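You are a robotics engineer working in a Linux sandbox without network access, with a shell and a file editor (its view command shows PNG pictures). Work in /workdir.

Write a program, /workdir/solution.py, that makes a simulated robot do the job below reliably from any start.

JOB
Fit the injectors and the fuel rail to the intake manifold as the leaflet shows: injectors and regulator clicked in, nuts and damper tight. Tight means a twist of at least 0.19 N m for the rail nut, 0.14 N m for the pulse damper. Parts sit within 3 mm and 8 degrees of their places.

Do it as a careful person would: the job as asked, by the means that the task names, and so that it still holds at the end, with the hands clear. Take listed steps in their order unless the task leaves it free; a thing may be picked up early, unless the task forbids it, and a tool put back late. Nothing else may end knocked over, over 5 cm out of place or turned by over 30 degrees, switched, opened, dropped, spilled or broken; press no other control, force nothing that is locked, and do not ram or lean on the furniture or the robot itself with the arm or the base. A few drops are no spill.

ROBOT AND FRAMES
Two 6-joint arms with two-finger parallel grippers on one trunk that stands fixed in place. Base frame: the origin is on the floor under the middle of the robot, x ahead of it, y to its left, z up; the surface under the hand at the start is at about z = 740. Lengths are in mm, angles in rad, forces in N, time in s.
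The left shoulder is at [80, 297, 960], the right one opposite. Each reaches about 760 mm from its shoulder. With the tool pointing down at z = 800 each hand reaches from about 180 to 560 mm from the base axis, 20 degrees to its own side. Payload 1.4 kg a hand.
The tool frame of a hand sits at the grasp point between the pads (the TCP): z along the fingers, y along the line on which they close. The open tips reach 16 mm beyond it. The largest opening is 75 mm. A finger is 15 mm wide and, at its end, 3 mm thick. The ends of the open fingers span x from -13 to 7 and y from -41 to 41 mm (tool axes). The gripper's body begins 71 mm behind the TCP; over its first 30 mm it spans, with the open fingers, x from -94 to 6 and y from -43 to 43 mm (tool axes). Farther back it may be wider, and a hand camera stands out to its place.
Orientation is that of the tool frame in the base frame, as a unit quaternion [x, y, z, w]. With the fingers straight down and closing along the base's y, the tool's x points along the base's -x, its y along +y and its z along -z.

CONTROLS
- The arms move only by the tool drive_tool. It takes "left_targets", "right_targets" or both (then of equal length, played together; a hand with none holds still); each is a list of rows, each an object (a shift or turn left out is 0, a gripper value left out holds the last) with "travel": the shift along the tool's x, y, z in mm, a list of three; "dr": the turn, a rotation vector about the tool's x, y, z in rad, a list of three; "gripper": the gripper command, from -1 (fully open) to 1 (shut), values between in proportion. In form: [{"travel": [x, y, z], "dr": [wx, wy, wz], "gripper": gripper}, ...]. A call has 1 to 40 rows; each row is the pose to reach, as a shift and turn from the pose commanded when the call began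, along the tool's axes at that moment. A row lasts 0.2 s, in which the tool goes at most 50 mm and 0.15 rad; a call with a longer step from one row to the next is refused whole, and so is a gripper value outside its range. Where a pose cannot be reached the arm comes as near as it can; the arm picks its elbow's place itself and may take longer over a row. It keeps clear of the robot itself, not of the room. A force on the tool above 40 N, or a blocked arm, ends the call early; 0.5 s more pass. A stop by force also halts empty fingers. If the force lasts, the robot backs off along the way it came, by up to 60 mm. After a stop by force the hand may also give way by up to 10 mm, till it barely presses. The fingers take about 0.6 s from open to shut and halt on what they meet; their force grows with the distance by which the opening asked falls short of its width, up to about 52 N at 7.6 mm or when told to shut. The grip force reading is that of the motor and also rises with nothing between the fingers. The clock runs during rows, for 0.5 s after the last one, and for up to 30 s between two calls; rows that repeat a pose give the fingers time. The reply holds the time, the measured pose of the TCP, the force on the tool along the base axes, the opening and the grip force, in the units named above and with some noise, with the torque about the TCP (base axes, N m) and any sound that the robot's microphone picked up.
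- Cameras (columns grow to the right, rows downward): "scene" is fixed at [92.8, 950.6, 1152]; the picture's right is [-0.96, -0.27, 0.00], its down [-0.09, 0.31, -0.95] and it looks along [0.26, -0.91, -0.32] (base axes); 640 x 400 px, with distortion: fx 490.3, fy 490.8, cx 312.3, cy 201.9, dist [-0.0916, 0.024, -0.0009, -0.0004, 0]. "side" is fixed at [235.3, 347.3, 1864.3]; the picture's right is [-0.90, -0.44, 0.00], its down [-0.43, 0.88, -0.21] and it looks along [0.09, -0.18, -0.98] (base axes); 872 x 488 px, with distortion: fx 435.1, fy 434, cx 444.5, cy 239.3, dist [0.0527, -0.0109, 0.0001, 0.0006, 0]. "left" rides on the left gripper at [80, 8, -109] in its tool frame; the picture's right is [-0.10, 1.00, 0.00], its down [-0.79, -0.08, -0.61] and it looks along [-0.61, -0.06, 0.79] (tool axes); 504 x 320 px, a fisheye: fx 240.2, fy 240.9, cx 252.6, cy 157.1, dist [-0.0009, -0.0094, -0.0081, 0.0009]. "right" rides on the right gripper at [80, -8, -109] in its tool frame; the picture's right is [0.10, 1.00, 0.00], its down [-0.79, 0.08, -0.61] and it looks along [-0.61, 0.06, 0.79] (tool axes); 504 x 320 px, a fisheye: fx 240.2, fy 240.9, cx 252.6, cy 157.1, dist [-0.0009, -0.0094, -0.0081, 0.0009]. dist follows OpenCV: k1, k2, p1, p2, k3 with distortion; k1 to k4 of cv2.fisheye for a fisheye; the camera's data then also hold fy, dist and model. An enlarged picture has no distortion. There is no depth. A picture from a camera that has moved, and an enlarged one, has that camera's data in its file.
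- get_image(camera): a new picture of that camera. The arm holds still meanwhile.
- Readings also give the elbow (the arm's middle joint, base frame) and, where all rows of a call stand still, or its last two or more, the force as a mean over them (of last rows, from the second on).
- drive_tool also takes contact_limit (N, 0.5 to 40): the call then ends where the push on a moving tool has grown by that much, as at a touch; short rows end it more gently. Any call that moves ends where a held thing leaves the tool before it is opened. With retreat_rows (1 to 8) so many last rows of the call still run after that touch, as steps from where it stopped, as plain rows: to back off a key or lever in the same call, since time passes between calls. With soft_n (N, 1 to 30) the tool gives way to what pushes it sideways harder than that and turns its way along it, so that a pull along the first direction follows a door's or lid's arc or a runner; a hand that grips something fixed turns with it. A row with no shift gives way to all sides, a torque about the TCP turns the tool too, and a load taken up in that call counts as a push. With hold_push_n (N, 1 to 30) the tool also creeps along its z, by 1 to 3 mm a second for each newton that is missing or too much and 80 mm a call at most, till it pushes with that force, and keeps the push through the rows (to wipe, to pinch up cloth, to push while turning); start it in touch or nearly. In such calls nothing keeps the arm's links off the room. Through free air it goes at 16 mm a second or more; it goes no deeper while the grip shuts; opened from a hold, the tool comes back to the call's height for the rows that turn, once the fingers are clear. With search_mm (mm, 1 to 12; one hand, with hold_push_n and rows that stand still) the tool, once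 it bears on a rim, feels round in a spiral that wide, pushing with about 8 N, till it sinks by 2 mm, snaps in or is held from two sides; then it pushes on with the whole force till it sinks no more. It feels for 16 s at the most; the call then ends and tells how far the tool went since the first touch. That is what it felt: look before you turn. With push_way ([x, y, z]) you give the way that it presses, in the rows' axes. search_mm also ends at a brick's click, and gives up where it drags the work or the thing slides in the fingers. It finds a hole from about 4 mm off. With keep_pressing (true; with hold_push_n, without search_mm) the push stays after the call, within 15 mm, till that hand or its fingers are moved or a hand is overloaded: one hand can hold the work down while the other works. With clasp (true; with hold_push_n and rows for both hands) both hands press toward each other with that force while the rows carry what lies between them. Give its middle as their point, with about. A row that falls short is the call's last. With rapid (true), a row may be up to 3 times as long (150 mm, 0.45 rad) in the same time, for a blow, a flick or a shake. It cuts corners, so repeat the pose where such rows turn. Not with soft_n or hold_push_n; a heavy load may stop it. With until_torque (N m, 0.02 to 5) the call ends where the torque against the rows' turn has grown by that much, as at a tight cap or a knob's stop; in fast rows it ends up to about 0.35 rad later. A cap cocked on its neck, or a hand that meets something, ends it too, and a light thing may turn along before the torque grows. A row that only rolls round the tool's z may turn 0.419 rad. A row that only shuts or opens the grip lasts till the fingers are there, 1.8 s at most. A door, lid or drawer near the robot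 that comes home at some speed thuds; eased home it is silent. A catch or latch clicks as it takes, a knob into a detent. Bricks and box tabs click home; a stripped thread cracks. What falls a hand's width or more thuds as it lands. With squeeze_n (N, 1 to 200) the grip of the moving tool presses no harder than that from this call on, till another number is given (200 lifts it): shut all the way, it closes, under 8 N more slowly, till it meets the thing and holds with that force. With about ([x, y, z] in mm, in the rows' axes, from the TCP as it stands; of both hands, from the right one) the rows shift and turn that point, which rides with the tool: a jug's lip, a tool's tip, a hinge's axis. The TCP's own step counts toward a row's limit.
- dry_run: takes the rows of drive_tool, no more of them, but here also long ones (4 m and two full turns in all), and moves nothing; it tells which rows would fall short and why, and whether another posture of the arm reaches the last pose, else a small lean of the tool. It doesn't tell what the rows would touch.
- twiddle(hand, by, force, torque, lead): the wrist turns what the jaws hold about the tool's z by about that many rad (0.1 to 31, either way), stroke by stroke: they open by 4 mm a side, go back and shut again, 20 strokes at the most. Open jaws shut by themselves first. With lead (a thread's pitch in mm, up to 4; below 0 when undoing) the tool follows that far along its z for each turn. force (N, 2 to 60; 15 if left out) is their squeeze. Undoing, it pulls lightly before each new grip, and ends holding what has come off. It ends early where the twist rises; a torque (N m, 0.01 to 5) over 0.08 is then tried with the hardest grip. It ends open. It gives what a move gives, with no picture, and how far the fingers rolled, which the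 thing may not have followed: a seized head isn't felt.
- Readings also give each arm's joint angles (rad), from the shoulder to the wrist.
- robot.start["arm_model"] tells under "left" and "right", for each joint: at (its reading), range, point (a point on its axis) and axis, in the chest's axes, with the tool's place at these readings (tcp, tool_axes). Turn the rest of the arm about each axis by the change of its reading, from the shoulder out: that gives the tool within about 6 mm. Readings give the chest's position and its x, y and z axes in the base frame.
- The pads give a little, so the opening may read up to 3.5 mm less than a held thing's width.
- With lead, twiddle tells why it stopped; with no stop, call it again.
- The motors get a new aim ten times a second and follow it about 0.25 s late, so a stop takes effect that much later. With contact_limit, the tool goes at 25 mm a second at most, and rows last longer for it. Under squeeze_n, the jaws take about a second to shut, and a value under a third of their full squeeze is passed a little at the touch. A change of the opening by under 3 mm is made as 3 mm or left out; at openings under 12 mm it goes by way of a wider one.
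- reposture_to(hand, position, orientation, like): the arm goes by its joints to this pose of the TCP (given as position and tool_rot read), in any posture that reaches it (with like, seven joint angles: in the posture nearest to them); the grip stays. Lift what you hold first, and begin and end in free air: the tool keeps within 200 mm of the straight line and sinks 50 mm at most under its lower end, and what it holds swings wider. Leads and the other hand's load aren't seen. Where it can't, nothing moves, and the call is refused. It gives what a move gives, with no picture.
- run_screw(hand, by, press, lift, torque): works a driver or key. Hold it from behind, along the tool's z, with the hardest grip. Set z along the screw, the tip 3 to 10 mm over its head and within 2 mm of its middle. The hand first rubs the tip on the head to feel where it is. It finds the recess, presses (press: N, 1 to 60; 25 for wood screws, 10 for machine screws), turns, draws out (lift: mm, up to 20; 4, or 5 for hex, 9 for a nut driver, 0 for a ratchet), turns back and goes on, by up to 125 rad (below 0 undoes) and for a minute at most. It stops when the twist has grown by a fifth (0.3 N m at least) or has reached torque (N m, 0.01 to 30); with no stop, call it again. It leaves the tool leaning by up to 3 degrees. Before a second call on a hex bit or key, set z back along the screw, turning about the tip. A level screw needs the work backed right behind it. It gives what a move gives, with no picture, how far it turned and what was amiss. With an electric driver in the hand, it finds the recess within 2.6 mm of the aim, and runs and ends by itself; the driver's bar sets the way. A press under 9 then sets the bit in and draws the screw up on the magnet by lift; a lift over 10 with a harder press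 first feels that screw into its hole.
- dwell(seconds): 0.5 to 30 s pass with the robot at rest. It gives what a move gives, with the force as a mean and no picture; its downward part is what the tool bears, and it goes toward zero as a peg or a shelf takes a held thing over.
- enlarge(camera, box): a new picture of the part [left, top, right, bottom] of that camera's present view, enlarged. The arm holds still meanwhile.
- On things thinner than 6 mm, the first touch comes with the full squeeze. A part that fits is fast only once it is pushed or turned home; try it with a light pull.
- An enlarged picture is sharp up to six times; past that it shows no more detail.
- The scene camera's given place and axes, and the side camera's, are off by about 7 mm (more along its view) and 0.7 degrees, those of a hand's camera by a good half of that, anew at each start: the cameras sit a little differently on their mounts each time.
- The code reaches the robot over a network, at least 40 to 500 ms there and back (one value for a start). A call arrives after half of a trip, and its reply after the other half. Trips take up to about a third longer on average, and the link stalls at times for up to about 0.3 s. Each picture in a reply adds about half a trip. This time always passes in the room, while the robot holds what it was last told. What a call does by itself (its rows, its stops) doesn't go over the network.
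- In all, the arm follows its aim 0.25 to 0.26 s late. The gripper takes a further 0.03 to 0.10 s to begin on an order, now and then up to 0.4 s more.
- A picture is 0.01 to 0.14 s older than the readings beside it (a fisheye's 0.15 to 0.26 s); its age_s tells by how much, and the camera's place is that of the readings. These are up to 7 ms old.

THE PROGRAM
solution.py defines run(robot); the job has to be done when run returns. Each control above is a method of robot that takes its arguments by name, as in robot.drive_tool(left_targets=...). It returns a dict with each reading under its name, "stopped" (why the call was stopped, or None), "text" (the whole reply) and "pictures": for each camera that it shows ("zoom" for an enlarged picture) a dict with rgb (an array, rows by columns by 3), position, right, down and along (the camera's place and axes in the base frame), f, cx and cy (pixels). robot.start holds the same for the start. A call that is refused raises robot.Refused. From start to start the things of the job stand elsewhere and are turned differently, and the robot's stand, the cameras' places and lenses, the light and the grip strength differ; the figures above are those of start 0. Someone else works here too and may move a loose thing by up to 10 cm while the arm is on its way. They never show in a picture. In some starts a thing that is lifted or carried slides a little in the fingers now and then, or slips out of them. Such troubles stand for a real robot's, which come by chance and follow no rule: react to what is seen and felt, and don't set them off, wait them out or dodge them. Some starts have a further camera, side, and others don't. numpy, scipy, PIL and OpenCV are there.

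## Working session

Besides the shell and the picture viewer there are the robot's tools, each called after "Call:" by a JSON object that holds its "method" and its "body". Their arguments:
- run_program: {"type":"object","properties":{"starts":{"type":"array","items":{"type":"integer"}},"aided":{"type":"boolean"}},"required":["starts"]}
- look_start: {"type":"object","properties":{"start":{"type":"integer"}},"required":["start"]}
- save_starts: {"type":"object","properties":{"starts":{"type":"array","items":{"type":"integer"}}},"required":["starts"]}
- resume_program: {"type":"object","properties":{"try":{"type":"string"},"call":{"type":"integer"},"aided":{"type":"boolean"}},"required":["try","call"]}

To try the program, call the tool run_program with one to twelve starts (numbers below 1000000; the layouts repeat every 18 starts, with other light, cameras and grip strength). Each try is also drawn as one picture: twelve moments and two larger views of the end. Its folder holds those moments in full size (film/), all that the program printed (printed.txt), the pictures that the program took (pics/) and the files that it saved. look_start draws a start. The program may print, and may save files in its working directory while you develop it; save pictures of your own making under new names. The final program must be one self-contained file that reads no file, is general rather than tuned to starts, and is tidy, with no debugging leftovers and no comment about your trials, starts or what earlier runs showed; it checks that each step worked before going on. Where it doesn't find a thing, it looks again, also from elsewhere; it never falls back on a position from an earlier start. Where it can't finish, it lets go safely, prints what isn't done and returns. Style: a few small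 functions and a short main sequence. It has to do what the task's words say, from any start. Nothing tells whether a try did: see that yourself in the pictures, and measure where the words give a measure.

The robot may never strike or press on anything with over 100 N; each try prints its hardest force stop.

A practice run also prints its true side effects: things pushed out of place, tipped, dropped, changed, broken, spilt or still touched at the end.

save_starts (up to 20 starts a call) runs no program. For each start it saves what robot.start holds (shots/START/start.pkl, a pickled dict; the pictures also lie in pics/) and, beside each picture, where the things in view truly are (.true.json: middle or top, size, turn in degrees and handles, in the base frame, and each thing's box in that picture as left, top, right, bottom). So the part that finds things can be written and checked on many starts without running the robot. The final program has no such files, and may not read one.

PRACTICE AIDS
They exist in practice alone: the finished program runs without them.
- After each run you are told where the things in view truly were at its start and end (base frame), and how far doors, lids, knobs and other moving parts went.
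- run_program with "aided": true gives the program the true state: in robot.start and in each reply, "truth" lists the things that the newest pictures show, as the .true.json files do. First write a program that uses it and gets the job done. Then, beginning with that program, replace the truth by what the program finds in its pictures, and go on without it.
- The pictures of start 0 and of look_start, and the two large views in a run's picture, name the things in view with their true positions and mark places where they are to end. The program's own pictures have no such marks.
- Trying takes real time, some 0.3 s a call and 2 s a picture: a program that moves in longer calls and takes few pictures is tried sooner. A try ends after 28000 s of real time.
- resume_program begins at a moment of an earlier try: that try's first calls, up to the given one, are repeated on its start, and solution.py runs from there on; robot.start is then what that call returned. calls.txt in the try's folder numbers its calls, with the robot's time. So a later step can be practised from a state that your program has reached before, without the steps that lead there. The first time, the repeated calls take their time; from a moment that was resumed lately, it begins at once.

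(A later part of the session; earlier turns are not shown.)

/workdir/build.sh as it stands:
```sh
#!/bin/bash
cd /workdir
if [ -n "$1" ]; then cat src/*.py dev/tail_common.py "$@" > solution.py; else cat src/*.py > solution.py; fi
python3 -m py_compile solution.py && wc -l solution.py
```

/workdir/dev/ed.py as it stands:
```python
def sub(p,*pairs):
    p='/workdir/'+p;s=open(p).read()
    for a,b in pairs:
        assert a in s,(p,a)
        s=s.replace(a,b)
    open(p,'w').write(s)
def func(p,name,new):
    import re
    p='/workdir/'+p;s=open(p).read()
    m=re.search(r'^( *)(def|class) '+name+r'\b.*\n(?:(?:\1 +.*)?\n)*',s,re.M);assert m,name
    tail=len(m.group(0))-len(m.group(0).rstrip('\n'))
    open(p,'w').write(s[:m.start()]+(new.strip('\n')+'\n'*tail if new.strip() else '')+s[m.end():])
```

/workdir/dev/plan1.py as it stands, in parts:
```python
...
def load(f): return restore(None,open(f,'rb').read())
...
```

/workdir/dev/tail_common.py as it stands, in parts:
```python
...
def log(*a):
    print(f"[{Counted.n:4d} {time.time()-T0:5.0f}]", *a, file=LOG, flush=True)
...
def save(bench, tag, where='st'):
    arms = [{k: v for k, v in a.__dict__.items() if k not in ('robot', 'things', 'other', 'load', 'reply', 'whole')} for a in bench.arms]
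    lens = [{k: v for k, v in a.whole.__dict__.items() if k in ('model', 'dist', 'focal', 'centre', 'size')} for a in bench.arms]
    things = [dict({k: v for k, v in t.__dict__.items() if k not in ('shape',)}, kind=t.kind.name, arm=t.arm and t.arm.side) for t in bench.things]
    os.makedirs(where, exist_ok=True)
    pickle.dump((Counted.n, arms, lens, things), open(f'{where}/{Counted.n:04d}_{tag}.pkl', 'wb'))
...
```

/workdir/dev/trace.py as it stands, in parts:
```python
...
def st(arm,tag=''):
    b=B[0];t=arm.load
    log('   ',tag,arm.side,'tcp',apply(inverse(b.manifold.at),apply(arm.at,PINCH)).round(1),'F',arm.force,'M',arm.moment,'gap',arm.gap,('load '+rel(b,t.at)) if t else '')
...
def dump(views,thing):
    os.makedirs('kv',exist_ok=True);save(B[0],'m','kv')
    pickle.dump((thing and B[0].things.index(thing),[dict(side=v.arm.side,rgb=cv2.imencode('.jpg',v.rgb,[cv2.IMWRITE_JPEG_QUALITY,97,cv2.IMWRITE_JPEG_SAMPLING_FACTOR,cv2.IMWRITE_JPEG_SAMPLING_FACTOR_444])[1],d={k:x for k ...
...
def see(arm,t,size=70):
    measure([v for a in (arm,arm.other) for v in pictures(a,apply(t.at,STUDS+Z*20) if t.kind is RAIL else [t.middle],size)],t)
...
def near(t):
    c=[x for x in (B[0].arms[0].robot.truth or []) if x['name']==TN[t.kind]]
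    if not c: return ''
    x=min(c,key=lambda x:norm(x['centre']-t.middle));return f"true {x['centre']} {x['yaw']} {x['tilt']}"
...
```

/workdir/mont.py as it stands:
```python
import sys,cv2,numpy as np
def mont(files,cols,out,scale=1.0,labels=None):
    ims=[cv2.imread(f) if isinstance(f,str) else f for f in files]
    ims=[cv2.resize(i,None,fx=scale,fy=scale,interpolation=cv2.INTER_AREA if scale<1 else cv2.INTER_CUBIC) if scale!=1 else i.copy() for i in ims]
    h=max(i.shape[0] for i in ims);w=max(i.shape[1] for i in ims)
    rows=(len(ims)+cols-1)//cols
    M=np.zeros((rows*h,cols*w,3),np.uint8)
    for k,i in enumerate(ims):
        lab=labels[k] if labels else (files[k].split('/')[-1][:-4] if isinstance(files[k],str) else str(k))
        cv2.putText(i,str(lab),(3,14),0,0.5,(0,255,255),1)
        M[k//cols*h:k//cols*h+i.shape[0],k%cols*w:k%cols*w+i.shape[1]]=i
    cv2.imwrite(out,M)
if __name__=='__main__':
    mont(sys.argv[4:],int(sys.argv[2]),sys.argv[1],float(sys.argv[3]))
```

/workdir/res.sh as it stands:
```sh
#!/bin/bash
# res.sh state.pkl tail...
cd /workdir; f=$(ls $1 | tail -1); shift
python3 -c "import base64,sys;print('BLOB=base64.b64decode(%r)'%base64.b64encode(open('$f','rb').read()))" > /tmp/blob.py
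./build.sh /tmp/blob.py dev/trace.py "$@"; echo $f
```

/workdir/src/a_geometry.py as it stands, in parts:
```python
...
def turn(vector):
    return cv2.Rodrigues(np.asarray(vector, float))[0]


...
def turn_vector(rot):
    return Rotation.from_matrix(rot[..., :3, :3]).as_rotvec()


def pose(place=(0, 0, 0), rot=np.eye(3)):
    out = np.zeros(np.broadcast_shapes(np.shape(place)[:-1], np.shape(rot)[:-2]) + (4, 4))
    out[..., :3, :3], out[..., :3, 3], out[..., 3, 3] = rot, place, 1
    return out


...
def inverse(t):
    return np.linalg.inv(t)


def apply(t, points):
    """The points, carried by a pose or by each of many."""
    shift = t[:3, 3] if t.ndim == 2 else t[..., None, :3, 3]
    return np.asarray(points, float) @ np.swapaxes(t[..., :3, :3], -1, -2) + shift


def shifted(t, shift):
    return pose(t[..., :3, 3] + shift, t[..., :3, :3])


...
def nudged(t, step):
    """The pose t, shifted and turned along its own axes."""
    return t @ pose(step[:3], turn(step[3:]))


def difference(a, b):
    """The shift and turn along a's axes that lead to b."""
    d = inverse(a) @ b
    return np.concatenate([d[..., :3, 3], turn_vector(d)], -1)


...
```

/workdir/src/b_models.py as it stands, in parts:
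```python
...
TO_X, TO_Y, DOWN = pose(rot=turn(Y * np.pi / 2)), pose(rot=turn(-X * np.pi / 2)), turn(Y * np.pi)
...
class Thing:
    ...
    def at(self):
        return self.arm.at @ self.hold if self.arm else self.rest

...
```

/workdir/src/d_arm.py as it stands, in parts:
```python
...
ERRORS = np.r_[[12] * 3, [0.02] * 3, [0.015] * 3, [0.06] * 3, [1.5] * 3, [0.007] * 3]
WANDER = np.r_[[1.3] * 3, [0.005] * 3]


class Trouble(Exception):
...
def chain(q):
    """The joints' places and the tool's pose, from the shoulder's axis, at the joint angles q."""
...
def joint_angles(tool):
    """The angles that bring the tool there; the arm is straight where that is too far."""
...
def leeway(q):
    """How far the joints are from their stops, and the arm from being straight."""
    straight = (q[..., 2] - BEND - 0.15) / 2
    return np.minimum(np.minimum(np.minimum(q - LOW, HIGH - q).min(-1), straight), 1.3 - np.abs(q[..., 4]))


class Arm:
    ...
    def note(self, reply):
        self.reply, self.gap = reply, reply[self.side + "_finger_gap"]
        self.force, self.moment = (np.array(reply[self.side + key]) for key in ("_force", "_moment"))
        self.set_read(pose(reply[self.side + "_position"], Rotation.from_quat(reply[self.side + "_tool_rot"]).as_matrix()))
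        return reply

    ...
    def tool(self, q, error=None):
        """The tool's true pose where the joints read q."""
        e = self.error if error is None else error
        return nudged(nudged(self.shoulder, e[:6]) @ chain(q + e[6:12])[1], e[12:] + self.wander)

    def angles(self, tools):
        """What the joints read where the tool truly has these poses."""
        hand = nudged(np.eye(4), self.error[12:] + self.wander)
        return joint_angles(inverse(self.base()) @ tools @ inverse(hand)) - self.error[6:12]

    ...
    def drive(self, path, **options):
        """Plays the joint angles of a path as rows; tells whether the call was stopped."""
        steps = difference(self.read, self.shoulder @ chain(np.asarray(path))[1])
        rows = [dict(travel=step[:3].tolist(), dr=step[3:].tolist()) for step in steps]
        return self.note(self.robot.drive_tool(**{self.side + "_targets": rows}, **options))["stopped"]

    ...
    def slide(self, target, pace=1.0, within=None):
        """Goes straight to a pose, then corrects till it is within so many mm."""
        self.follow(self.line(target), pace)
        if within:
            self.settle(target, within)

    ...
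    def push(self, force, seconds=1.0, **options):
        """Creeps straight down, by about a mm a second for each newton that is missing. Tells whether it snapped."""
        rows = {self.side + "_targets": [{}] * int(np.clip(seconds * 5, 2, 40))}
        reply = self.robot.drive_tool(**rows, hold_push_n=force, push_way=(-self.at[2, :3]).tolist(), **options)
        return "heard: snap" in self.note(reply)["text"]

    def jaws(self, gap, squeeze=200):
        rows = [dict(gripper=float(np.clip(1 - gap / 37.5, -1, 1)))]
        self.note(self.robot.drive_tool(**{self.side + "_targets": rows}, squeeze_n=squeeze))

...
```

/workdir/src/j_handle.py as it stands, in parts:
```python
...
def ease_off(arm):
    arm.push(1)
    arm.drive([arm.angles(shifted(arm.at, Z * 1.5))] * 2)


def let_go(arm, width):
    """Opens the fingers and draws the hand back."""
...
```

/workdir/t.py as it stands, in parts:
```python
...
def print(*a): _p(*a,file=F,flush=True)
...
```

```bash
cd /workdir; cat > dev/f3.py <<'E'
import sys;sys.path.insert(0,'dev')
from lib import *
import pickle
np.set_printoptions(suppress=True,precision=0,linewidth=200)
D=pickle.load(open('runs/024_start0/fr.pkl','rb'))
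S=[d for d in D if d['side']=='right' and d['tag'][0]==0]
for a,d in zip(S,S[1:]): print(f"{str(d['tag'][1:]):10s}",f"{d['t']-a['t']:.1f}",'got',(d['q']-a['q'])*1000,'cum',(d['cmd']-d['q'])*1000,d['F'],d['stop'])
E
python3 dev/f3.py
```

```text
(1,)       1.4 got [ 1.  1.  2. -1. -0.  1.] cum [ 2.  2. -1. 35.  6. -0.] [-0. -0. -0.] None
(2,)       1.4 got [ 1.  7. -1.  1.  4. -1.] cum [ 3. -2.  4. 40.  8.  6.] [-0. -1.  0.] None
(3,)       1.3 got [ 6.  2.  7.  2. 10. 14.] cum [ 0. -0. -0. 44.  4. -2.] [ 2. -1. -1.] None
(4,)       1.4 got [ 2.  2.  5.  1.  4. -0.] cum [ 1.  0. -2. 49.  6.  5.] [ 2.  0. -1.] None
(5,)       1.4 got [ 4.  1.  5. -4. 12. 11.] cum [-0.  2. -4. 59.  0. -0.] [-1.  0. -0.] None
(6,)       1.4 got [-0.  0.  9.  2.  2.  0.] cum [  3.   5. -10.  63.   5.   6.] [ 1. -1.  0.] None
(7,)       1.3 got [ 7. -4. 16.  1. 11. 14.] cum [ -2.  11. -23.  68.  -1.  -2.] [-0. -0. -2.] None
(8,)       1.4 got [-0. -2. 10.  1.  2. -0.] cum [  2.  16. -31.  73.   4.   4.] [2. 1. 0.] None
(7,)       1.4 got [-4. -0. -9. -1. -5. -2.] cum [  3.  13. -24.  68.   3.   0.] [-2. -0. -3.] None
(6,)       1.4 got [ 0. -1. -4.  1. -4. -8.] cum [ -0.  11. -23.  61.   1.   2.] [ 2.  1. -0.] None
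(5,)       1.4 got [-2. -9.  9. -2. -4.  0.] cum [ -1.  17. -35.  57.  -1.  -4.] [3. 1. 0.] None
(4,)       1.4 got [ -3.  -1. -10.   0.  -6. -11.] cum [ -1.  14. -28.  51.  -2.   2.] [ 1.  0. -0.] None
(3,)       1.3 got [-5. -3. -4. -1. -8. -3.] cum [  0.  14. -27.  46.   0.  -2.] [2. 1. 0.] None
(2,)       1.4 got [-3. -4. -3.  1. -4. -9.] cum [  0.  15. -27.  40.  -2.   1.] [-1. -1. -1.] None
(1,)       1.4 got [ -3.   2. -11.   0.  -6.  -1.] cum [ -0.  10. -20.  33.  -2.  -4.] [-3. -0. -1.] None
(0,)       1.4 got [ -1. -11.   9.  -3.  -6.  -8.] cum [ -3.  18. -32.  30.  -2.  -2.] [3. 2. 1.] None
(-1,)      1.4 got [ -7.  -1.  -6.  -1.  -8. -12.] cum [  2.  16. -29.  25.  -0.   4.] [-0.  1.  0.] None
(-2,)      1.3 got [-4. -0. -5. -1. -6. -2.] cum [  3.  13. -27.  20.  -0.  -0.] [-0.  1. -1.] None
(-3,)      1.4 got [-3. -7.  1. -8. -8. -7.] cum [  3.  17. -31.  22.   2.   0.] [2. 0. 1.] None
(-4,)      1.4 got [ -2.  -9.   3. -10.  -6.  -6.] cum [  2.  22. -37.  27.   2.   1.] [-2. -1. -1.] None
(-5,)      1.4 got [ -5.   3. -10.  -1.  -6.  -5.] cum [  4.  16. -30.  22.   3.  -1.] [-2.  1. -1.] None
(-6,)      1.4 got [  1. -10.   6. -13.  -0.  -5.] cum [ -0.  23. -39.  28.  -3.  -2.] [3. 1. 1.] None
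(-7,)      1.3 got [ -6.   0. -10.  -1. -11.  -9.] cum [  3.  19. -32.  24.   2.   1.] [5. 1. 2.] None
(-8,)      1.4 got [-2. -3. -2. -7. -7. -5.] cum [  1.  19. -33.  25.   3.   1.] [-0. -1. -0.] None
(-7,)      1.4 got [ 2. -0.  5.  3.  0.  0.] cum [  2.  22. -35.  28.   8.   7.] [-1. -1. -1.] None
(-6,)      1.4 got [ 4.  3.  2.  6. 11. 10.] cum [  1.  22. -34.  28.   3.   3.] [-1. -1. -1.] None
(-5,)      1.3 got [3. 4. 5. 6. 9. 8.] cum [  1.  21. -37.  27.   1.   1.] [-1. -0. -1.] None
(-4,)      1.4 got [2. 2. 3. 7. 0. 2.] cum [  2.  22. -37.  27.   7.   5.] [ 0.  1. -1.] None
(-3,)      1.4 got [1. 3. 1. 6. 6. 7.] cum [  4.  22. -35.  27.   6.   4.] [ 1. -0.  1.] None
(-2,)      1.4 got [ 5. -1.  8.  1.  8.  3.] cum [  3.  26. -40.  32.   4.   8.] [ 3. -0.  1.] None
(-1,)      1.4 got [ 4.  7. -3. 10.  8.  9.] cum [  2.  22. -34.  27.   2.   4.] [1. 0. 1.] None
(0,)       1.4 got [5. 2. 9. 3. 6. 3.] cum [ -0.  23. -40.  31.   2.   7.] [-2. -0. -2.] None
(1,)       1.3 got [ 1.  4. -1.  1.  6.  7.] cum [  2.  22. -36.  35.   2.   6.] [-2. -1. -1.] None
(2,)       1.4 got [ 0.  2.  9.  1. -0.  6.] cum [  5.  24. -42.  41.   8.   6.] [2. 0. 0.] None
(3,)       1.4 got [ 5.  8. -6.  2.  8.  9.] cum [  3.  18. -33.  44.   6.   3.] [-1.  0.  0.] None
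('rest',)  -267.7 got [ 0. -0.  0. -0.  0.  0.] cum [  3.  18. -33.  45.   6.   3.] [-1. -1. -1.] 0
('rest',)  0.0 got [0. 0. 0. 0. 0. 0.] cum [  3.  18. -33.  45.   6.   3.] [-1. -0. -0.] 0
('j', -10) 274.2 got [-38. -43. -34. -60. -74. -77.] cum [  2.  22. -39.  27.   3.   2.] [-0.  1.  1.] None
('j', 10)  1.1 got [ 61.  51.  69.  64. 118. 119.] cum [  1.  31. -47.  83.   5.   3.] [-2. -1. -1.] None
('j', 8)   1.1 got [ -4.   0. -17.  -2.  -7. -11.] cum [ -1.  25. -36.  73.  -0.   1.] [4. 1. 0.] None
('j', 12)  1.0 got [ 3.  4. 11.  1.  5.  1.] cum [  8.  33. -35.  96.  18.  24.] [ 2.  1. -0.] None
('j', -3)  1.1 got [-46. -51. -30. -49. -91. -80.] cum [  9.  39. -50.  55.  19.  14.] [5. 0. 2.] None
('j', -1)  1.0 got [ 4. -0. 13.  5. 11. 11.] cum [ 12.  45. -57.  61.  20.  15.] [-2. -1. -1.] None
('j', -6)  1.0 got [-14.  -8. -19. -22. -29. -29.] cum [ 11.  39. -53.  53.  19.  14.] [2. 0. 0.] None
('j', 0)   1.0 got [16. 16. 13. 36. 31. 30.] cum [ 13.  41. -48.  53.  24.  20.] [3. 1. 2.] None
('j', 10)  1.0 got [30. 35. 15. 28. 65. 57.] cum [ 13.  36. -33.  85.  19.  24.] [ 2. -0.  2.] None
('j', -10) 0.9 got [ -58.  -59.  -49.  -84. -125. -114.] cum [ 11.  34. -44.  50.  24.  18.] [-6. -1. -3.] None
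('j', 0)   1.0 got [31. 22. 36. 51. 64. 57.] cum [ 10.  43. -49.  58.  20.  21.] [-1. -0.  1.] None
```

```bash
cd /workdir; cat > dev/f2.py <<'E'
def body(b):
    out=[]
    arm=b.arms[0];arm.jaws(0)
    for k,(x,y,tilt) in enumerate([(330,150,0),(560,170,.5),(650,350,.9)]):
        yaw=np.arctan2(y-300,x-60)
        T=pose([x,y,800],turn(Z*yaw)@DOWN@turn(-Y*tilt))
        if k==0: T=pose([520,440,800],turn(Z*.3)@DOWN@turn(-Y*.1))
        if k==1: T=pose([600,420,800],turn(Z*.2)@DOWN@turn(-Y*.5))
        if k==2: T=pose([680,380,800],turn(Z*.6)@DOWN@turn(-Y*.9))
        arm.slide(shifted(T,Z*100));arm.slide(T)
        log(arm.q,leeway(arm.q))
        arm.push(3,8);arm.push(1,2);st(arm)
        arm.slide(shifted(arm.at,Z*4),.3);st(arm)
        aim=[arm.read.copy()];P0=aim[0]
        def go(P,tag):
            s=difference(aim[0],P)
            r=arm.robot.drive_tool(left_targets=[dict(travel=(s[:3]*f).tolist(),dr=(s[3:]*f).tolist()) for f in (.5,1,1,1,1)])
            arm.note(r);aim[0]=P
            out.append(dict(side=arm.side,tag=tag,cmd=joint_angles(inverse(arm.shoulder)@P),q=arm.q.copy(),F=arm.force,M=arm.moment,stop=r['stopped']))
        for z in range(0,22,2):
            go(shifted(P0,-Z*z),(k,z))
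            if arm.force[2]>24: break
        P1=aim[0]
        for d in np.vstack([np.eye(6),-np.eye(6)])*[3,3,2,.03,.03,.05]: go(nudged(P1,d),(k,'d'))
        for z2 in range(z,-4,-3): go(shifted(P0,-Z*z2),(k,z2))
        arm.slide(shifted(T,Z*100))
    pickle.dump(out,open('fr.pkl','wb'))
E
./build.sh dev/trace.py dev/f2.py
```

```text
1954 solution.py
```

Call:
{"method": "run_program", "body": {"starts": [0]}}

```text
start 0: the program ran to its end; ended at 222 s after 112 calls; force stops 0; side effects: none; picture: runs/025_start0/film.png
truly, at the start (base frame, mm): injector seal middle [427.0, 391.0, 772.0], turned -90.0 degrees; injector seal middle [452.0, 359.0, 772.0], turned -90.0 degrees; injector seal middle [428.0, 327.0, 772.0], turned -90.0 degrees; injector seal middle [452.0, 295.0, 772.0], turned -90.0 degrees; rail spacer middle [319.0, -248.0, 783.0], turned -103.0 degrees; rail spacer middle [308.0, -297.0, 783.0], turned -103.0 degrees; fuel rail middle [314.0, 38.0, 777.0], turned -90.0 degrees; fuel injector middle [364.0, 306.0, 749.0], turned -13.0 degrees; fuel injector middle [533.0, 253.0, 749.0], turned -42.0 degrees; fuel injector middle [297.0, 401.0, 749.0], turned -86.0 degrees; fuel injector middle [378.0, 73.0, 753.0], turned -173.0 degrees; rail nut middle [377.0, -261.0, 771.0], turned -103.0 degrees; rail nut middle [366.0, -310.0, 771.0], turned -103.0 degrees; pressure regulator middle [573.0, -301.0, 758.0], turned 25.0 degrees; pulse damper middle [328.0, -346.0, 781.0], turned -103.0 degrees; yellow nut driver middle [441.0, -365.0, 808.0], turned -103.0 degrees
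truly, at the end (base frame, mm): injector seal middle [427.0, 391.0, 772.0], turned -90.0 degrees; injector seal middle [451.0, 359.0, 772.0], turned -90.0 degrees; injector seal middle [428.0, 327.0, 772.0], turned -90.0 degrees; injector seal middle [452.0, 295.0, 772.0], turned -90.0 degrees; rail spacer middle [319.0, -248.0, 783.0], turned -103.0 degrees; rail spacer middle [308.0, -297.0, 783.0], turned -103.0 degrees; fuel rail middle [314.0, 38.0, 777.0], turned -90.0 degrees; fuel injector middle [364.0, 306.0, 749.0], turned -13.0 degrees; fuel injector middle [533.0, 253.0, 749.0], turned -43.0 degrees; fuel injector middle [297.0, 401.0, 749.0], turned -86.0 degrees; fuel injector middle [378.0, 73.0, 753.0], turned -173.0 degrees; rail nut middle [377.0, -261.0, 771.0], turned -103.0 degrees; rail nut middle [366.0, -310.0, 771.0], turned -103.0 degrees; pressure regulator middle [573.0, -301.0, 758.0], turned 25.0 degrees; pulse damper middle [328.0, -346.0, 781.0], turned -103.0 degrees; yellow nut driver middle [441.0, -365.0, 808.0], turned -103.0 degrees
```

```bash
cd /workdir; cut -c1-200 runs/025_start0/log.txt; cat > dev/f3.py <<'E'
import sys;sys.path.insert(0,'dev')
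from lib import *
import pickle
np.set_printoptions(suppress=True,precision=1,linewidth=200)
D=pickle.load(open('runs/025_start0/fr.pkl','rb'))
def jac(q):
    T=chain(q)[1];J=np.array([difference(T,chain(q+e)[1])/1e-5 for e in np.eye(6)*1e-5]).T
    return np.vstack([T[:3,:3]@J[:3]/1000,T[:3,:3]@J[3:]])
for d in D: d['tau']=jac(d['q']).T@np.r_[d['F'],d['M']];d['e']=(d['q']-d['cmd'])*1000
for d in D:
    if d['tag'][0]==2: print(f"{str(d['tag'][1:]):8s}",d['e'].round(0),d['tau'].round(2),d['F'],chain(d['q'])[1][:3,3],d['stop'] or '')
for k in range(3):
    S=[d for d in D if d['tag'][0]==k];E=np.array([d['e'] for d in S]);T=np.array([d['tau'] for d in S])
    print(k,[f"{1000/np.polyfit(T[:,i],E[:,i],1)[0]:.0f} r{np.corrcoef(T[:,i],E[:,i])[0,1]:.2f}" for i in range(6)])
E
python3 dev/f3.py
```

```text
[   3     1] [ 0.3   1.01  1.05  1.14 -0.   -0.01] 0.3309589625137594
[   4     4]     push3  False left tcp [ -3.9 437.4   4.2] F [-2.3 -1.   6.1] M [ 0.02 -0.04  0.  ] gap 0.0 
[   5     5]      left tcp [ -4.  437.4   4.9] F [-1.9 -0.1  3.6] M [ 0.   -0.04  0.01] gap 0.0 
[   6     5]      left tcp [ -4.5 437.3   6.2] F [-0.5 -0.9 -1.2] M [ 0.02 -0.03  0.03] gap 0.0 
[  40    20] [0.22 0.96 1.18 0.5  0.02 0.02] 0.39251268686658963
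[  41    24]     push3  False left tcp [127.4 434.1  13.6] F [-2.7  0.3  2.8] M [-0.05  0.05 -0.03] gap 0.0 
[  42    25]      left tcp [127.5 434.1  13.5] F [0.1 1.6 4.1] M [-0.03  0.06 -0.03] gap 0.0 
[  43    26]      left tcp [127.4 433.8  14.8] F [-1.4  1.3 -0.6] M [-0.01 -0.04  0.  ] gap 0.0 
[  77    52] [ 0.04  1.06  1.18  0.09 -0.43 -0.37] 0.39380500115821576
[  78    56]     push3  False left tcp [204.6 393.9  25.4] F [0.8 0.1 5.6] M [-0.59  0.94 -0.03] gap 0.0 
[  79    58]      left tcp [204.8 393.4  26.1] F [-0.9 -0.5  3.5] M [-0.34  0.56 -0.08] gap 0.0 
[  80    59]      left tcp [205.  393.5  27.3] F [3.5 1.  0.1] M [-0.08  0.21  0.01] gap 0.0 
(0,)     [-0.  0.  0. -0. -0. -0.] [-0.8 -0.1 -0.3 -0.2  0.3 -0. ] [ 1.5 -1.  -0.2] [ 619.1   79.2 -185.8] 
(2,)     [-0. -3. -0.  0. -1.  0.] [-0.7 -1.2 -1.1 -0.4  0.3 -0. ] [ 3.  -0.6  1.8] [ 619.6   79.5 -185.9] 
(4,)     [-1. -7.  2.  3. -1. -0.] [-0.7 -3.2 -2.5 -0.8  0.5 -0.1] [ 4.7 -0.5  5.3] [ 619.4   79.2 -186.5] 
(6,)     [  0. -10.   1.   6.   2.   2.] [ 0.2 -4.2 -2.7 -0.5  0.2  0. ] [2.8 0.8 8.1] [ 619.6   79.2 -187.1] 
(8,)     [ -1. -13.  -0.  10.   0.   2.] [ 0.1 -4.5 -2.   0.   0.1  0.1] [-1.3  0.   9.8] [ 619.6   79.1 -187.5] 
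(10,)    [ -1. -19.   5.  11.   2.   3.] [ 0.1 -4.1 -1.7  0.3  0.1  0.1] [-1.5  0.   9.6] [ 619.3   78.6 -187.8] 
(12,)    [ -2. -18.  -3.  21.  -0.   6.] [-0.1 -5.3 -1.8  0.5  0.   0.2] [-4.5 -0.7 12.6] [ 619.6   78.7 -188.7] 
(14,)    [ -0. -22.  -2.  21.   4.  10.] [-0.4 -7.2 -3.6 -0.2  0.3  0.1] [ 0.1 -0.5 15.1] [ 619.8   79.1 -189.2] 
(16,)    [ -0. -26.   0.  24.   4.  10.] [ 0.2 -7.3 -2.8  0.5 -0.   0.2] [-4.1 -0.1 16.9] [ 619.6   78.9 -189.5] 
(18,)    [ -1. -28.  -3.  31.   4.  14.] [-0.4 -8.7 -3.4  0.4  0.1  0.2] [-4.8 -1.1 19.8] [ 619.7   78.9 -190.2] 
(20,)    [ -1. -32.  -0.  29.   7.  22.] [ -0.4 -10.3  -5.   -0.2   0.3   0.2] [-0.6 -0.6 22. ] [ 620.    78.7 -190.5] 
('d',)   [ -1. -32.  -9.  35.   6.  23.] [ -1.  -11.1  -5.3  -0.    0.5   0.2] [-1.1 -1.6 24.1] [ 620.1   77.9 -190.6] 
('d',)   [ -3. -29.  -5.  24.  16.  23.] [ -1.4 -10.9  -5.4  -0.3   0.5   0.1] [-0.4 -2.3 23.1] [ 620.8   78.8 -190.2] 
('d',)   [ -2. -34.  -1.  37.  18.  25.] [  0.1 -10.3  -4.1   0.6   0.1   0.3] [-5.4 -0.2 23.6] [ 620.9   77.3 -192.1] 
('d',)   [ -2. -26. -14.  36.  15.  17.] [ -1.7 -10.3  -5.1  -0.2   0.6   0.1] [-0.2 -2.9 22.1] [ 622.2   76.3 -190.8] 
('d',)   [ -0. -24.  -1.  15.  19.  28.] [-0.4 -6.4 -2.3  0.6  0.2  0.3] [-4.5 -0.9 15.1] [ 621.5   77.3 -193.8] 
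('d',)   [ -2. -31.  -0.  19.  18.   7.] [ -1.4 -10.2  -5.1  -0.3   0.5   0. ] [ 0.4 -2.4 21.6] [ 622.5   75.9 -190.2] 
('d',)   [ -3. -26.  -6.  30.  16.  39.] [-1.1 -8.2 -3.8  0.1  0.4  0.3] [-0.9 -1.7 17.9] [ 622.    77.4 -190.5] 
('d',)   [  0. -28.  -5.  30.  19.  44.] [-0.1 -8.9 -3.3  0.7  0.3  0.4] [-5.5 -0.3 20.8] [ 622.2   75.6 -191.7] 
('d',)   [ -1. -28.  -5.  16.  18.  40.] [-0.1 -9.2 -4.6 -0.2  0.3  0.3] [ 0.1  0.2 19.6] [ 621.7   76.6 -189.1] 
('d',)   [  1. -32.   4.  19.  23.  45.] [-0.1 -9.1 -3.3  0.8  0.2  0.5] [-6.3 -0.4 21.4] [ 620.6   78.3 -191.4] 
('d',)   [ -3. -31. -17.  50.   8.  33.] [ -0.8 -13.   -6.   -0.    0.4   0.4] [-2.3 -1.4 28.4] [ 621.2   77.5 -188.5] 
('d',)   [ -0. -30.  -6.  31.  14.  59.] [-0.2 -9.3 -3.4  0.7  0.2  0.5] [-6.  -0.5 21.7] [ 620.2   79.3 -190.7] 
(20,)    [ -1. -29.  -5.  30.  11.  22.] [ 0.  -9.7 -3.8  0.6  0.1  0.4] [-5.5 -0.3 22.2] [ 620.9   77.7 -190.9] 
(17,)    [ -1. -24.  -6.  26.  11.  23.] [-0.2 -8.8 -4.2 -0.1  0.3  0.2] [-0.8 -0.1 18.7] [ 620.9   78.  -189.9] 
(14,)    [ -1. -18.  -8.  20.  10.  21.] [-0.9 -7.3 -3.6 -0.2  0.5  0.2] [ 0.2 -1.1 15.4] [ 621.3   78.2 -189.1] 
(11,)    [ -1. -18.   1.   6.   9.  22.] [ 0.2 -4.2 -1.3  0.5  0.   0.3] [-3.8  0.2 10.1] [ 621.    78.2 -187.7] 
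(8,)     [ -1. -14.   2.   1.   7.  18.] [-0.4 -4.4 -2.9 -0.7  0.4  0.1] [3.7 0.1 8.1] [ 620.8   78.2 -186.7] 
(5,)     [-1. -9.  1. -1.  3. 11.] [ 0.1 -1.3  0.   0.4 -0.1  0.2] [-3.5 -0.1  3.7] [ 620.5   79.1 -185.9] 
(2,)     [ -1.  -7.   8. -13.  -1.   5.] [-0.5 -1.6 -1.8 -0.8  0.4 -0.1] [ 4.9 -0.1  1.7] [ 620.4   79.  -184.5] 
(-1,)    [-0. -3.  9. -9. -1.  0.] [ 0.1 -0.4 -0.7 -0.5  0.1 -0. ] [ 2.5  0.6 -0.2] [ 618.5   79.3 -185.2] 
0 ['1307 r0.14', '389 r0.94', '410 r0.60', '52 r0.51', '2515 r0.01', '14 r0.63']
1 ['496 r0.63', '369 r0.97', '597 r0.50', '81 r0.38', '1021 r0.01', '13 r0.49']
2 ['1071 r0.52', '367 r0.95', '415 r0.69', '68 r0.46', '91 r0.27', '12 r0.89']
```

```bash
cd /workdir; cat > dev/f4.py <<'E'
exec(open('dev/f3.py').read().split('for d in D:\n')[0])
for d in D:
    C,R=chain(d['cmd'])[1],chain(d['q'])[1]
    if d['tag'][0]==1 or d['tag'][0]==2 and d['tag'][1] in (10,20): print(f"{str(d['tag']):9s}",(R[:3,3]-C[:3,3]),turn_vector(R[:3,:3]@C[:3,:3].T).round(3)*1000,d['F'],(d['M']*100).round(),'|',d['e'].round(0),d['tau'].round(2))
E
python3 dev/f4.py
```

```text
(1, 0)    [ 0.   0.  -0.1] [0. 0. 0.] [-0.6  1.  -0.8] [ 3. -6.  2.] | [ 0.  0.  0. -0.  0.  0.] [ 0.6  0.4  0.3  0.1 -0.2  0. ]
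(1, 2)    [-0.2  0.4  0.9] [ 2. -2.  0.] [3.5 2.4 2.2] [-2.  8. -1.] | [ 0. -4.  5. -3. -2.  1.] [ 0.9 -1.9 -1.9 -1.  -0.3  0.1]
(1, 4)    [-0.1  0.4  2.5] [ 2. -2.  0.] [2.4 1.6 4.7] [-1.  5. -2.] | [ 0. -7.  3.  2. -2.  1.] [ 0.6 -3.  -2.3 -0.9 -0.2  0.1]
(1, 6)    [-0.3  0.2  3.9] [2. 0. 1.] [0.9 1.5 6.7] [-5. 10.  0.] | [-0. -9.  0.  8. -2.  0.] [ 0.7 -3.7 -2.4 -0.7 -0.2  0.1]
(1, 8)    [-0.4  0.4  5.5] [2. 0. 1.] [-5.3  0.4  7.9] [0. 2. 1.] | [  0. -12.   0.  12.  -2.   1.] [ 0.9 -3.2 -0.7  0.6 -0.3  0.1]
(1, 10)   [-0.6  0.4  7.1] [2. 0. 1.] [-1.8  1.1 11.1] [-5. 12. -1.] | [  0. -16.   1.  15.  -2.   1.] [ 0.8 -5.5 -2.8 -0.4 -0.2  0.1]
(1, 12)   [-0.6  0.2  8.4] [2. 0. 1.] [-4.7 -0.3 11.8] [ 1. 14. -4.] | [ -0. -19.   1.  18.  -2.   0.] [ 0.4 -5.3 -2.   0.2 -0.2  0.1]
(1, 14)   [-0.7  0.4  9.7] [2. 2. 1.] [-6.6  0.2 14.3] [-2. 14.  0.] | [  0. -20.  -3.  25.  -2.   1.] [ 0.9 -6.2 -2.1  0.5 -0.3  0.1]
(1, 16)   [-0.9  0.7 11.3] [2. 2. 1.] [-6.8 -0.1 18.3] [-4. 22.  0.] | [  1. -24.  -2.  28.  -2.   1.] [ 0.8 -8.3 -3.2  0.3 -0.3  0.1]
(1, 18)   [-1.   0.7 13. ] [4. 0. 1.] [-3.7 -0.3 19.6] [-5. 26.  3.] | [  0. -30.   2.  27.  -4.   1.] [ 0.3 -9.5 -4.6 -0.5 -0.1  0. ]
(1, 20)   [-0.8  0.4 14.5] [4. 2. 1.] [-7.1 -1.1 21.5] [ 3. 22.  3.] | [ -0. -31.  -3.  35.  -4.   1.] [ 0.3 -9.9 -4.   0.1 -0.2  0. ]
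(1, 'd')  [ 1.3  0.8 15.6] [ 5. -6.  1.] [-5.2 -0.8 23.9] [-7. 31.  6.] | [ -0. -31.  -4.  29.  -3.   1.] [  0.3 -11.4  -5.3  -0.5  -0.1  -0. ]
(1, 'd')  [-0.9 -0.  14.4] [3. 2. 3.] [-8.9 -2.7 21.7] [ 2. 17.  5.] | [ -1. -31.  -1.  34.  -5.  -2.] [-0.3 -9.6 -3.4  0.6 -0.  -0. ]
(1, 'd')  [-2.2  0.5 15.7] [2. 2. 1.] [-9.7 -2.2 24.7] [ 2. 20.  0.] | [  1. -38.   7.  33.  -2.   2.] [  0.  -11.   -4.1   0.5  -0.1   0. ]
(1, 'd')  [-1.1  1.7 14.4] [17.  9.  8.] [-8.3 -2.1 21.5] [10. 24.  3.] | [ -3. -28.  -9.  42. -21.  -1.] [-0.1 -9.6 -3.6  0.5 -0.1  0. ]
(1, 'd')  [-0.6  0.8 14.1] [ 8.  2. -3.] [-7.6 -1.7 20.6] [-2. 21.  0.] | [ -1. -29.  -3.  32.  -6.   6.] [ 0.  -9.3 -3.5  0.5 -0.1  0. ]
(1, 'd')  [-1.1  0.5 14. ] [5. 0. 3.] [-5.2 -1.3 23.5] [-3. 31.  3.] | [ -0. -32.   3.  28.  -6.  -1.] [ -0.  -11.2  -5.2  -0.4  -0.1   0. ]
(1, 'd')  [-3.8  1.7 12.8] [18. 15. -9.] [-7.8 -1.2 20.3] [ 9. 21.  2.] | [ -1. -31.   2.  39. -14.  17.] [ 0.3 -9.1 -3.4  0.4 -0.3  0.1]
(1, 'd')  [-1.6  2.6 13.9] [18.  6. -9.] [-5.3 -0.7 22.2] [-4. 32. -2.] | [  0. -30.  -1.  33. -12.  18.] [  0.2 -10.5  -4.8  -0.2  -0.2   0.1]
(1, 'd')  [-0.2  1.6 12.7] [20.  4. -7.] [-2.9 -1.1 20.8] [ 5. 27.  2.] | [ -3. -25.  -5.  30. -16.  14.] [ -0.2 -10.3  -5.2  -0.7  -0.1   0.1]
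(1, 'd')  [-0.8  0.  14.3] [  7.   6. -10.] [-5.4 -1.2 22.3] [-11.  35.  -4.] | [ -2. -28.  -7.  40.  -3.  11.] [ -0.  -10.5  -4.7  -0.1  -0.1   0.1]
(1, 'd')  [-1.9  2.1 14.2] [24.  9.  6.] [-4.8 -1.5 23.2] [ 6. 29.  4.] | [ -4. -32.  -1.  37. -26.   5.] [ -0.2 -11.2  -5.3  -0.6  -0.2   0.1]
(1, 'd')  [-1.3  2.7 14.1] [22.  8. -6.] [-8.9 -1.6 21.2] [12. 25.  1.] | [ -1. -28.  -6.  38. -18.  16.] [ 0.3 -9.3 -3.3  0.6 -0.3  0.1]
(1, 20)   [-0.9  0.8 14.2] [9. 3. 3.] [-5.1 -1.  21.6] [ 5. 24.  5.] | [ -2. -31.  -1.  33. -11.   1.] [  0.1 -10.3  -4.7  -0.3  -0.2   0. ]
(1, 17)   [-0.9  1.  11.9] [10.  1.  3.] [-4.  -0.2 18.8] [ 3. 21.  5.] | [ -1. -27.   3.  23. -10.   2.] [ 0.4 -9.1 -4.3 -0.4 -0.3  0. ]
(1, 14)   [-0.6  1.   9.7] [10.  1.  3.] [-4.4 -1.  15.1] [ 2. 18.  8.] | [ -1. -21.   1.  20. -10.   2.] [ 0.1 -7.  -3.  -0.  -0.1 -0. ]
(1, 11)   [-0.5  1.1  7.5] [10. -1.  2.] [-4.5 -1.2 12.7] [5. 9. 5.] | [ -1. -18.   4.  11. -10.   2.] [-0.  -5.8 -2.3  0.1 -0.1 -0. ]
(1, 8)    [-0.4  0.9  5.5] [10. -3.  3.] [0.8 1.1 8.9] [ 8. 19.  4.] | [ -1. -16.   9.   1. -10.   1.] [ 0.5 -4.8 -3.  -0.8 -0.3  0.1]
(1, 5)    [-0.2  1.1  3.3] [ 8. -5.  2.] [1.  1.3 4.7] [2. 8. 5.] | [ -0. -12.  12.  -7.  -7.   1.] [ 0.6 -2.7 -1.8 -0.6 -0.2  0. ]
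(1, 2)    [-0.1  0.5  1.1] [ 6. -6.  2.] [-0.9  0.3  0.7] [10. -1.  6.] | [ -1.  -8.  13. -12.  -6.   1.] [ 0.3 -0.2  0.   0.1 -0.2  0. ]
(1, -1)   [-0.6 -0.4 -1.1] [ 3. -2. -1.] [ 0.6  0.2 -1.7] [ 8. -4.  0.] | [ -1.  -3.  11. -10.  -2.   1.] [ 0.   0.7  0.3 -0.1 -0.1  0. ]
(2, 10)   [ 0.2 -0.8  7.9] [ 0. -2. -5.] [-1.5  0.   9.6] [-79. 134.  -2.] | [ -1. -19.   5.  11.   2.   3.] [ 0.1 -4.1 -1.7  0.3  0.1  0.1]
(2, 20)   [ 0.9 -0.7 15.2] [ 10.   6. -20.] [-0.6 -0.6 22. ] [-160.  279.   -7.] | [ -1. -32.  -0.  29.   7.  22.] [ -0.4 -10.3  -5.   -0.2   0.3   0.2]
(2, 20)   [ 1.8 -1.7 14.8] [  7.   5. -23.] [-5.5 -0.3 22.2] [-156.  262.  -20.] | [ -1. -29.  -5.  30.  11.  22.] [ 0.  -9.7 -3.8  0.6  0.1  0.4]
```

```bash
cd /workdir; python3 - <<'E'
s=open('dev/f2.py').read()
a=s.index('        for d in np.vstack');b=s.index('        for z2')
s=s[:a]+'''        q1=joint_angles(inverse(arm.shoulder)@P1)
        for j in (3,4,0):
            for n in [1,2,3,4,3,2,1,0,-1,-2,-3,-2,-1,0]: go(arm.shoulder@chain(q1+np.eye(6)[j]*n*(.025 if j else .003))[1],(k,'j',j,n))
'''+s[b:]
s=s.replace("enumerate([(330,150,0),(560,170,.5),(650,350,.9)])","enumerate([(330,150,0),(560,170,.5)])").replace('>24','>17')
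open('dev/f2.py','w').write(s)
E
./build.sh dev/trace.py dev/f2.py
```

```text
1956 solution.py
```

Call:
{"method": "run_program", "body": {"starts": [0], "aided": true}}

```text
start 0: the program ran to its end; ended at 252 s after 133 calls; force stops 0; side effects: none; picture: runs/026_start0/film.png
truly, at the start (base frame, mm): injector seal middle [427.0, 391.0, 772.0], turned -90.0 degrees; injector seal middle [452.0, 359.0, 772.0], turned -90.0 degrees; injector seal middle [428.0, 327.0, 772.0], turned -90.0 degrees; injector seal middle [452.0, 295.0, 772.0], turned -90.0 degrees; rail spacer middle [319.0, -248.0, 783.0], turned -103.0 degrees; rail spacer middle [308.0, -297.0, 783.0], turned -103.0 degrees; fuel rail middle [314.0, 38.0, 777.0], turned -90.0 degrees; fuel injector middle [364.0, 306.0, 749.0], turned -13.0 degrees; fuel injector middle [533.0, 253.0, 749.0], turned -42.0 degrees; fuel injector middle [297.0, 401.0, 749.0], turned -86.0 degrees; fuel injector middle [378.0, 73.0, 753.0], turned -173.0 degrees; rail nut middle [377.0, -261.0, 771.0], turned -103.0 degrees; rail nut middle [366.0, -310.0, 771.0], turned -103.0 degrees; pressure regulator middle [573.0, -301.0, 758.0], turned 25.0 degrees; pulse damper middle [328.0, -346.0, 781.0], turned -103.0 degrees; yellow nut driver middle [441.0, -365.0, 808.0], turned -103.0 degrees
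truly, at the end (base frame, mm): injector seal middle [427.0, 391.0, 772.0], turned -90.0 degrees; injector seal middle [452.0, 359.0, 772.0], turned -90.0 degrees; injector seal middle [428.0, 327.0, 772.0], turned -90.0 degrees; injector seal middle [452.0, 295.0, 772.0], turned -90.0 degrees; rail spacer middle [319.0, -248.0, 783.0], turned -103.0 degrees; rail spacer middle [308.0, -297.0, 783.0], turned -103.0 degrees; fuel rail middle [314.0, 38.0, 777.0], turned -90.0 degrees; fuel injector middle [364.0, 306.0, 749.0], turned -13.0 degrees; fuel injector middle [533.0, 253.0, 749.0], turned -43.0 degrees; fuel injector middle [297.0, 401.0, 749.0], turned -86.0 degrees; fuel injector middle [378.0, 73.0, 753.0], turned -173.0 degrees; rail nut middle [377.0, -261.0, 771.0], turned -103.0 degrees; rail nut middle [366.0, -310.0, 771.0], turned -103.0 degrees; pressure regulator middle [573.0, -301.0, 758.0], turned 25.0 degrees; pulse damper middle [328.0, -346.0, 781.0], turned -103.0 degrees; yellow nut driver middle [441.0, -365.0, 808.0], turned -103.0 degrees
```

```bash
cd /workdir; cat > dev/f4.py <<'E'
exec(open('dev/f3.py').read().replace('025','026').split('for d in D:\n')[0])
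for k in range(2):
  for j in (3,4,0):
    S=[d for d in D if d['tag'][:3]==(k,'j',j)];E=np.array([d['e'] for d in S]);T=np.array([d['tau'] for d in S])
    print(k,j,f"K {1000*np.polyfit(E[:,j],T[:,j],1)[0]:.1f} r{np.corrcoef(T[:,j],E[:,j])[0,1]:.2f}",E[:,j].round(0),T[:,j].round(1))
for d in D:
    if d['tag'][:3]==(1,'j',3): print(d['tag'][3],d['e'].round(0),d['F'],chain(d['q'])[1][:3,3],d['stop'] or '')
E
python3 dev/f4.py
```

```text
0 3 K 7.4 r0.65 [ 21.  -2. -30. -49. -25.  -4.  21.  37.  58.  88. 107.  81.  53.  35.] [ 0.7  0.3  0.2 -0.9  0.2 -0.6 -0.1 -0.   0.2  1.1  0.6  0.4  0.5  0.9]
0 4 K 12.8 r0.97 [-17. -30. -41. -62. -39. -26.  -3.   5.  20.  33.  45.  34.  15.  -4.] [ 0.  -0.2 -0.4 -0.8 -0.5 -0.3 -0.1  0.   0.1  0.5  0.7  0.6  0.2 -0.1]
0 0 K 183.4 r0.77 [-1. -2. -2. -1.  1.  1.  3.  4.  1.  2.  3.  1.  1.  0.] [-0.8 -1.  -0.5 -1.2 -0.4 -0.2  0.1 -0.   0.2  0.1  0.1 -0.1  0.1 -0.2]
1 3 K 11.2 r0.81 [ -4. -29. -37. -67. -44. -27.  -6.  30.  56.  70.  92.  61.  38.  22.] [-0.6 -0.3 -0.4 -1.7 -0.8 -0.8 -0.6  0.3  0.5 -0.2  1.1 -0.1 -0.3 -0.7]
1 4 K 10.4 r0.96 [-21. -43. -58. -72. -55. -33. -19. -11.  10.  17.  31.   9.  -8. -14.] [-0.4 -0.5 -0.8 -0.9 -0.7 -0.5 -0.4 -0.2 -0.1  0.1  0.1  0.  -0.  -0.1]
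1 0 K 204.8 r0.80 [-2. -2. -0. -3. -2. -1.  0.  1.  2.  1.  2. -0. -2. -2.] [ 0.1 -0.1 -0.4 -0.4 -0.1  0.1  0.3  0.3  0.7  0.8  1.   0.1  0.3  0.1]
1 [  1. -23.  -1.  -4.  -3.   2.] [-2.8  1.3 17.7] [ 539.9  122.9 -200.9] 
2 [  1. -24.   1. -29.  -3.   2.] [-3.8  1.1 15.4] [ 539.7  123.  -200.9] 
3 [  1. -17. -14. -37.  -4.   2.] [-2.9  0.2 14.7] [ 539.6  123.  -200.9] 
4 [  2. -22.  -5. -67.  -4.   1.] [ 2.3  1.3 15.7] [ 538.4  123.1 -201. ] 
3 [  0. -21.  -6. -44.  -6.   2.] [-1.3  1.1 14. ] [ 539.3  122.8 -200.9] 
2 [ -0. -23.  -1. -27.  -8.   2.] [-1.7  0.8 15.7] [ 539.6  122.9 -200.9] 
1 [ -0. -24.   2.  -6.  -8.   2.] [-2.1  0.1 15.9] [ 539.7  122.9 -200.9] 
0 [ -1. -19. -11.  30. -11.   1.] [-6.3 -0.2 16.4] [ 540.4  122.9 -200.8] 
-1 [  1. -18. -12.  56.  -7.   3.] [-7.5 -1.9 18.1] [ 540.2  124.  -200.9] 
-2 [ -1. -22.  -3.  70.  -8.   1.] [-4.8 -0.3 19.8] [ 540.9  122.9 -200.5] 
-3 [  2. -22.  -2.  92.  -6.   5.] [-10.4  -2.7  19.5] [ 541.   124.1 -200.5] 
-2 [  0. -25.   5.  61.  -7.   2.] [-4.7 -1.5 19.7] [ 540.7  123.4 -200.7] 
-1 [  1. -25.   4.  38.  -7.   2.] [-4.1 -0.2 18.5] [ 540.3  123.5 -200.8] 
0 [ -2. -22.  -3.  22. -12.   1.] [-2.3  0.3 17.6] [ 540.4  122.8 -200.6] 
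```

```bash
cd /workdir; python3 - <<'E'
import sys;sys.path.insert(0,'dev')
from ed import *
sub('src/d_arm.py',('''WANDER = np.r_[[1.3] * 3, [0.005] * 3]
''','''WANDER = np.r_[[1.3] * 3, [0.005] * 3]
STIFFNESS, FLEX = np.array([300e3, 370e3, 370e3, 11e3, 11e3, 11e3]), 0.22
'''),('''    def jaws(self''','''    def press(self, point, force):
        """Presses straight down at a point for a moment; tells whether it snapped.

        Each soft joint is aimed as far beyond its place as it gives way under that force.
        """
        local = apply(inverse(self.at), point)
        levers = np.array([apply(self.tool(self.q + e), local)[2] - point[2] for e in np.eye(6) * 1e-4]) * 1e4
        beyond = self.angles(shifted(self.at, -Z * FLEX * force)) - self.q - force * levers / STIFFNESS
        self.drive(self.q + np.outer(np.interp(range(1, 18), [0, 8, 12, 17], [0, 1, 1, 0]), beyond))
        return "heard: snap" in self.reply["text"]

    def jaws(self'''))
E
cat > dev/e7.py <<'E'
def body(b):
    arm=b.arms[0];t=arm.load
    def show():
        see(arm,t,90);log('   ',near(t));st(arm)
    arm.push(5,2);show()
    for f in (8,14,20,25):
        r=arm.press(t.at[:3,3],f);log('press',f,r);st(arm);show()
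        if r: break
        arm.push(3,1)
    ease_off(arm);let_go(arm,arm.width);see(arm,t,90);log(near(t))
    t.fitted=True;save(b,'regulator')
E
./res.sh 'runs/022_start0/st/1324_lined*' dev/e7.py
```

```text
1951 solution.py
runs/022_start0/st/1324_lined.pkl
```

Call:
{"method": "resume_program", "body": {"try": "runs/022_start0", "call": 1324, "aided": true}}

```text
start 0: the program ran to its end; ended at 2035 s after 40 calls; force stops 0; side effects: none; picture: runs/027_start0/film.png
truly, at the start (base frame, mm): injector seal middle [427.0, 391.0, 772.0], turned -90.0 degrees; injector seal middle [452.0, 359.0, 772.0], turned -90.0 degrees; injector seal middle [428.0, 327.0, 772.0], turned -90.0 degrees; injector seal middle [452.0, 295.0, 772.0], turned -90.0 degrees; rail spacer middle [319.0, -248.0, 783.0], turned -103.0 degrees; rail spacer middle [308.0, -297.0, 783.0], turned -103.0 degrees; fuel rail middle [314.0, 38.0, 777.0], turned -90.0 degrees; fuel injector middle [364.0, 306.0, 749.0], turned -13.0 degrees; fuel injector middle [533.0, 253.0, 749.0], turned -42.0 degrees; fuel injector middle [297.0, 401.0, 749.0], turned -86.0 degrees; fuel injector middle [378.0, 73.0, 753.0], turned -173.0 degrees; rail nut middle [377.0, -261.0, 771.0], turned -103.0 degrees; rail nut middle [366.0, -310.0, 771.0], turned -103.0 degrees; pressure regulator middle [573.0, -301.0, 758.0], turned 25.0 degrees; pulse damper middle [328.0, -346.0, 781.0], turned -103.0 degrees; yellow nut driver middle [441.0, -365.0, 808.0], turned -103.0 degrees
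truly, at the end (base frame, mm): injector seal middle [425.0, -44.0, 789.0], turned -62.0 degrees; injector seal middle [425.0, 44.0, 789.0], turned -134.0 degrees; injector seal middle [425.0, -132.0, 789.0], turned -124.0 degrees; injector seal middle [425.0, 132.0, 789.0], turned 47.0 degrees; rail spacer middle [452.0, -89.0, 855.0], turned -56.0 degrees; fuel rail middle [440.0, 0.0, 867.0], turned -90.0 degrees; fuel injector middle [416.0, -44.0, 816.0], turned -89.0 degrees; fuel injector middle [416.0, 44.0, 816.0], turned -92.0 degrees; fuel injector middle [416.0, -132.0, 816.0], turned -90.0 degrees; fuel injector middle [416.0, 132.0, 816.0], turned -90.0 degrees; rail nut middle [451.0, -88.0, 883.0], turned -47.0 degrees; rail nut middle [451.0, 88.0, 883.0], turned 22.0 degrees; pressure regulator middle [425.0, -167.0, 902.0], turned -89.0 degrees; pulse damper middle [328.0, -346.0, 781.0], turned -103.0 degrees; fittings board middle [382.0, -309.0, 753.0], turned -103.0 degrees; yellow nut driver middle [441.0, -365.0, 808.0], turned -103.0 degrees
```

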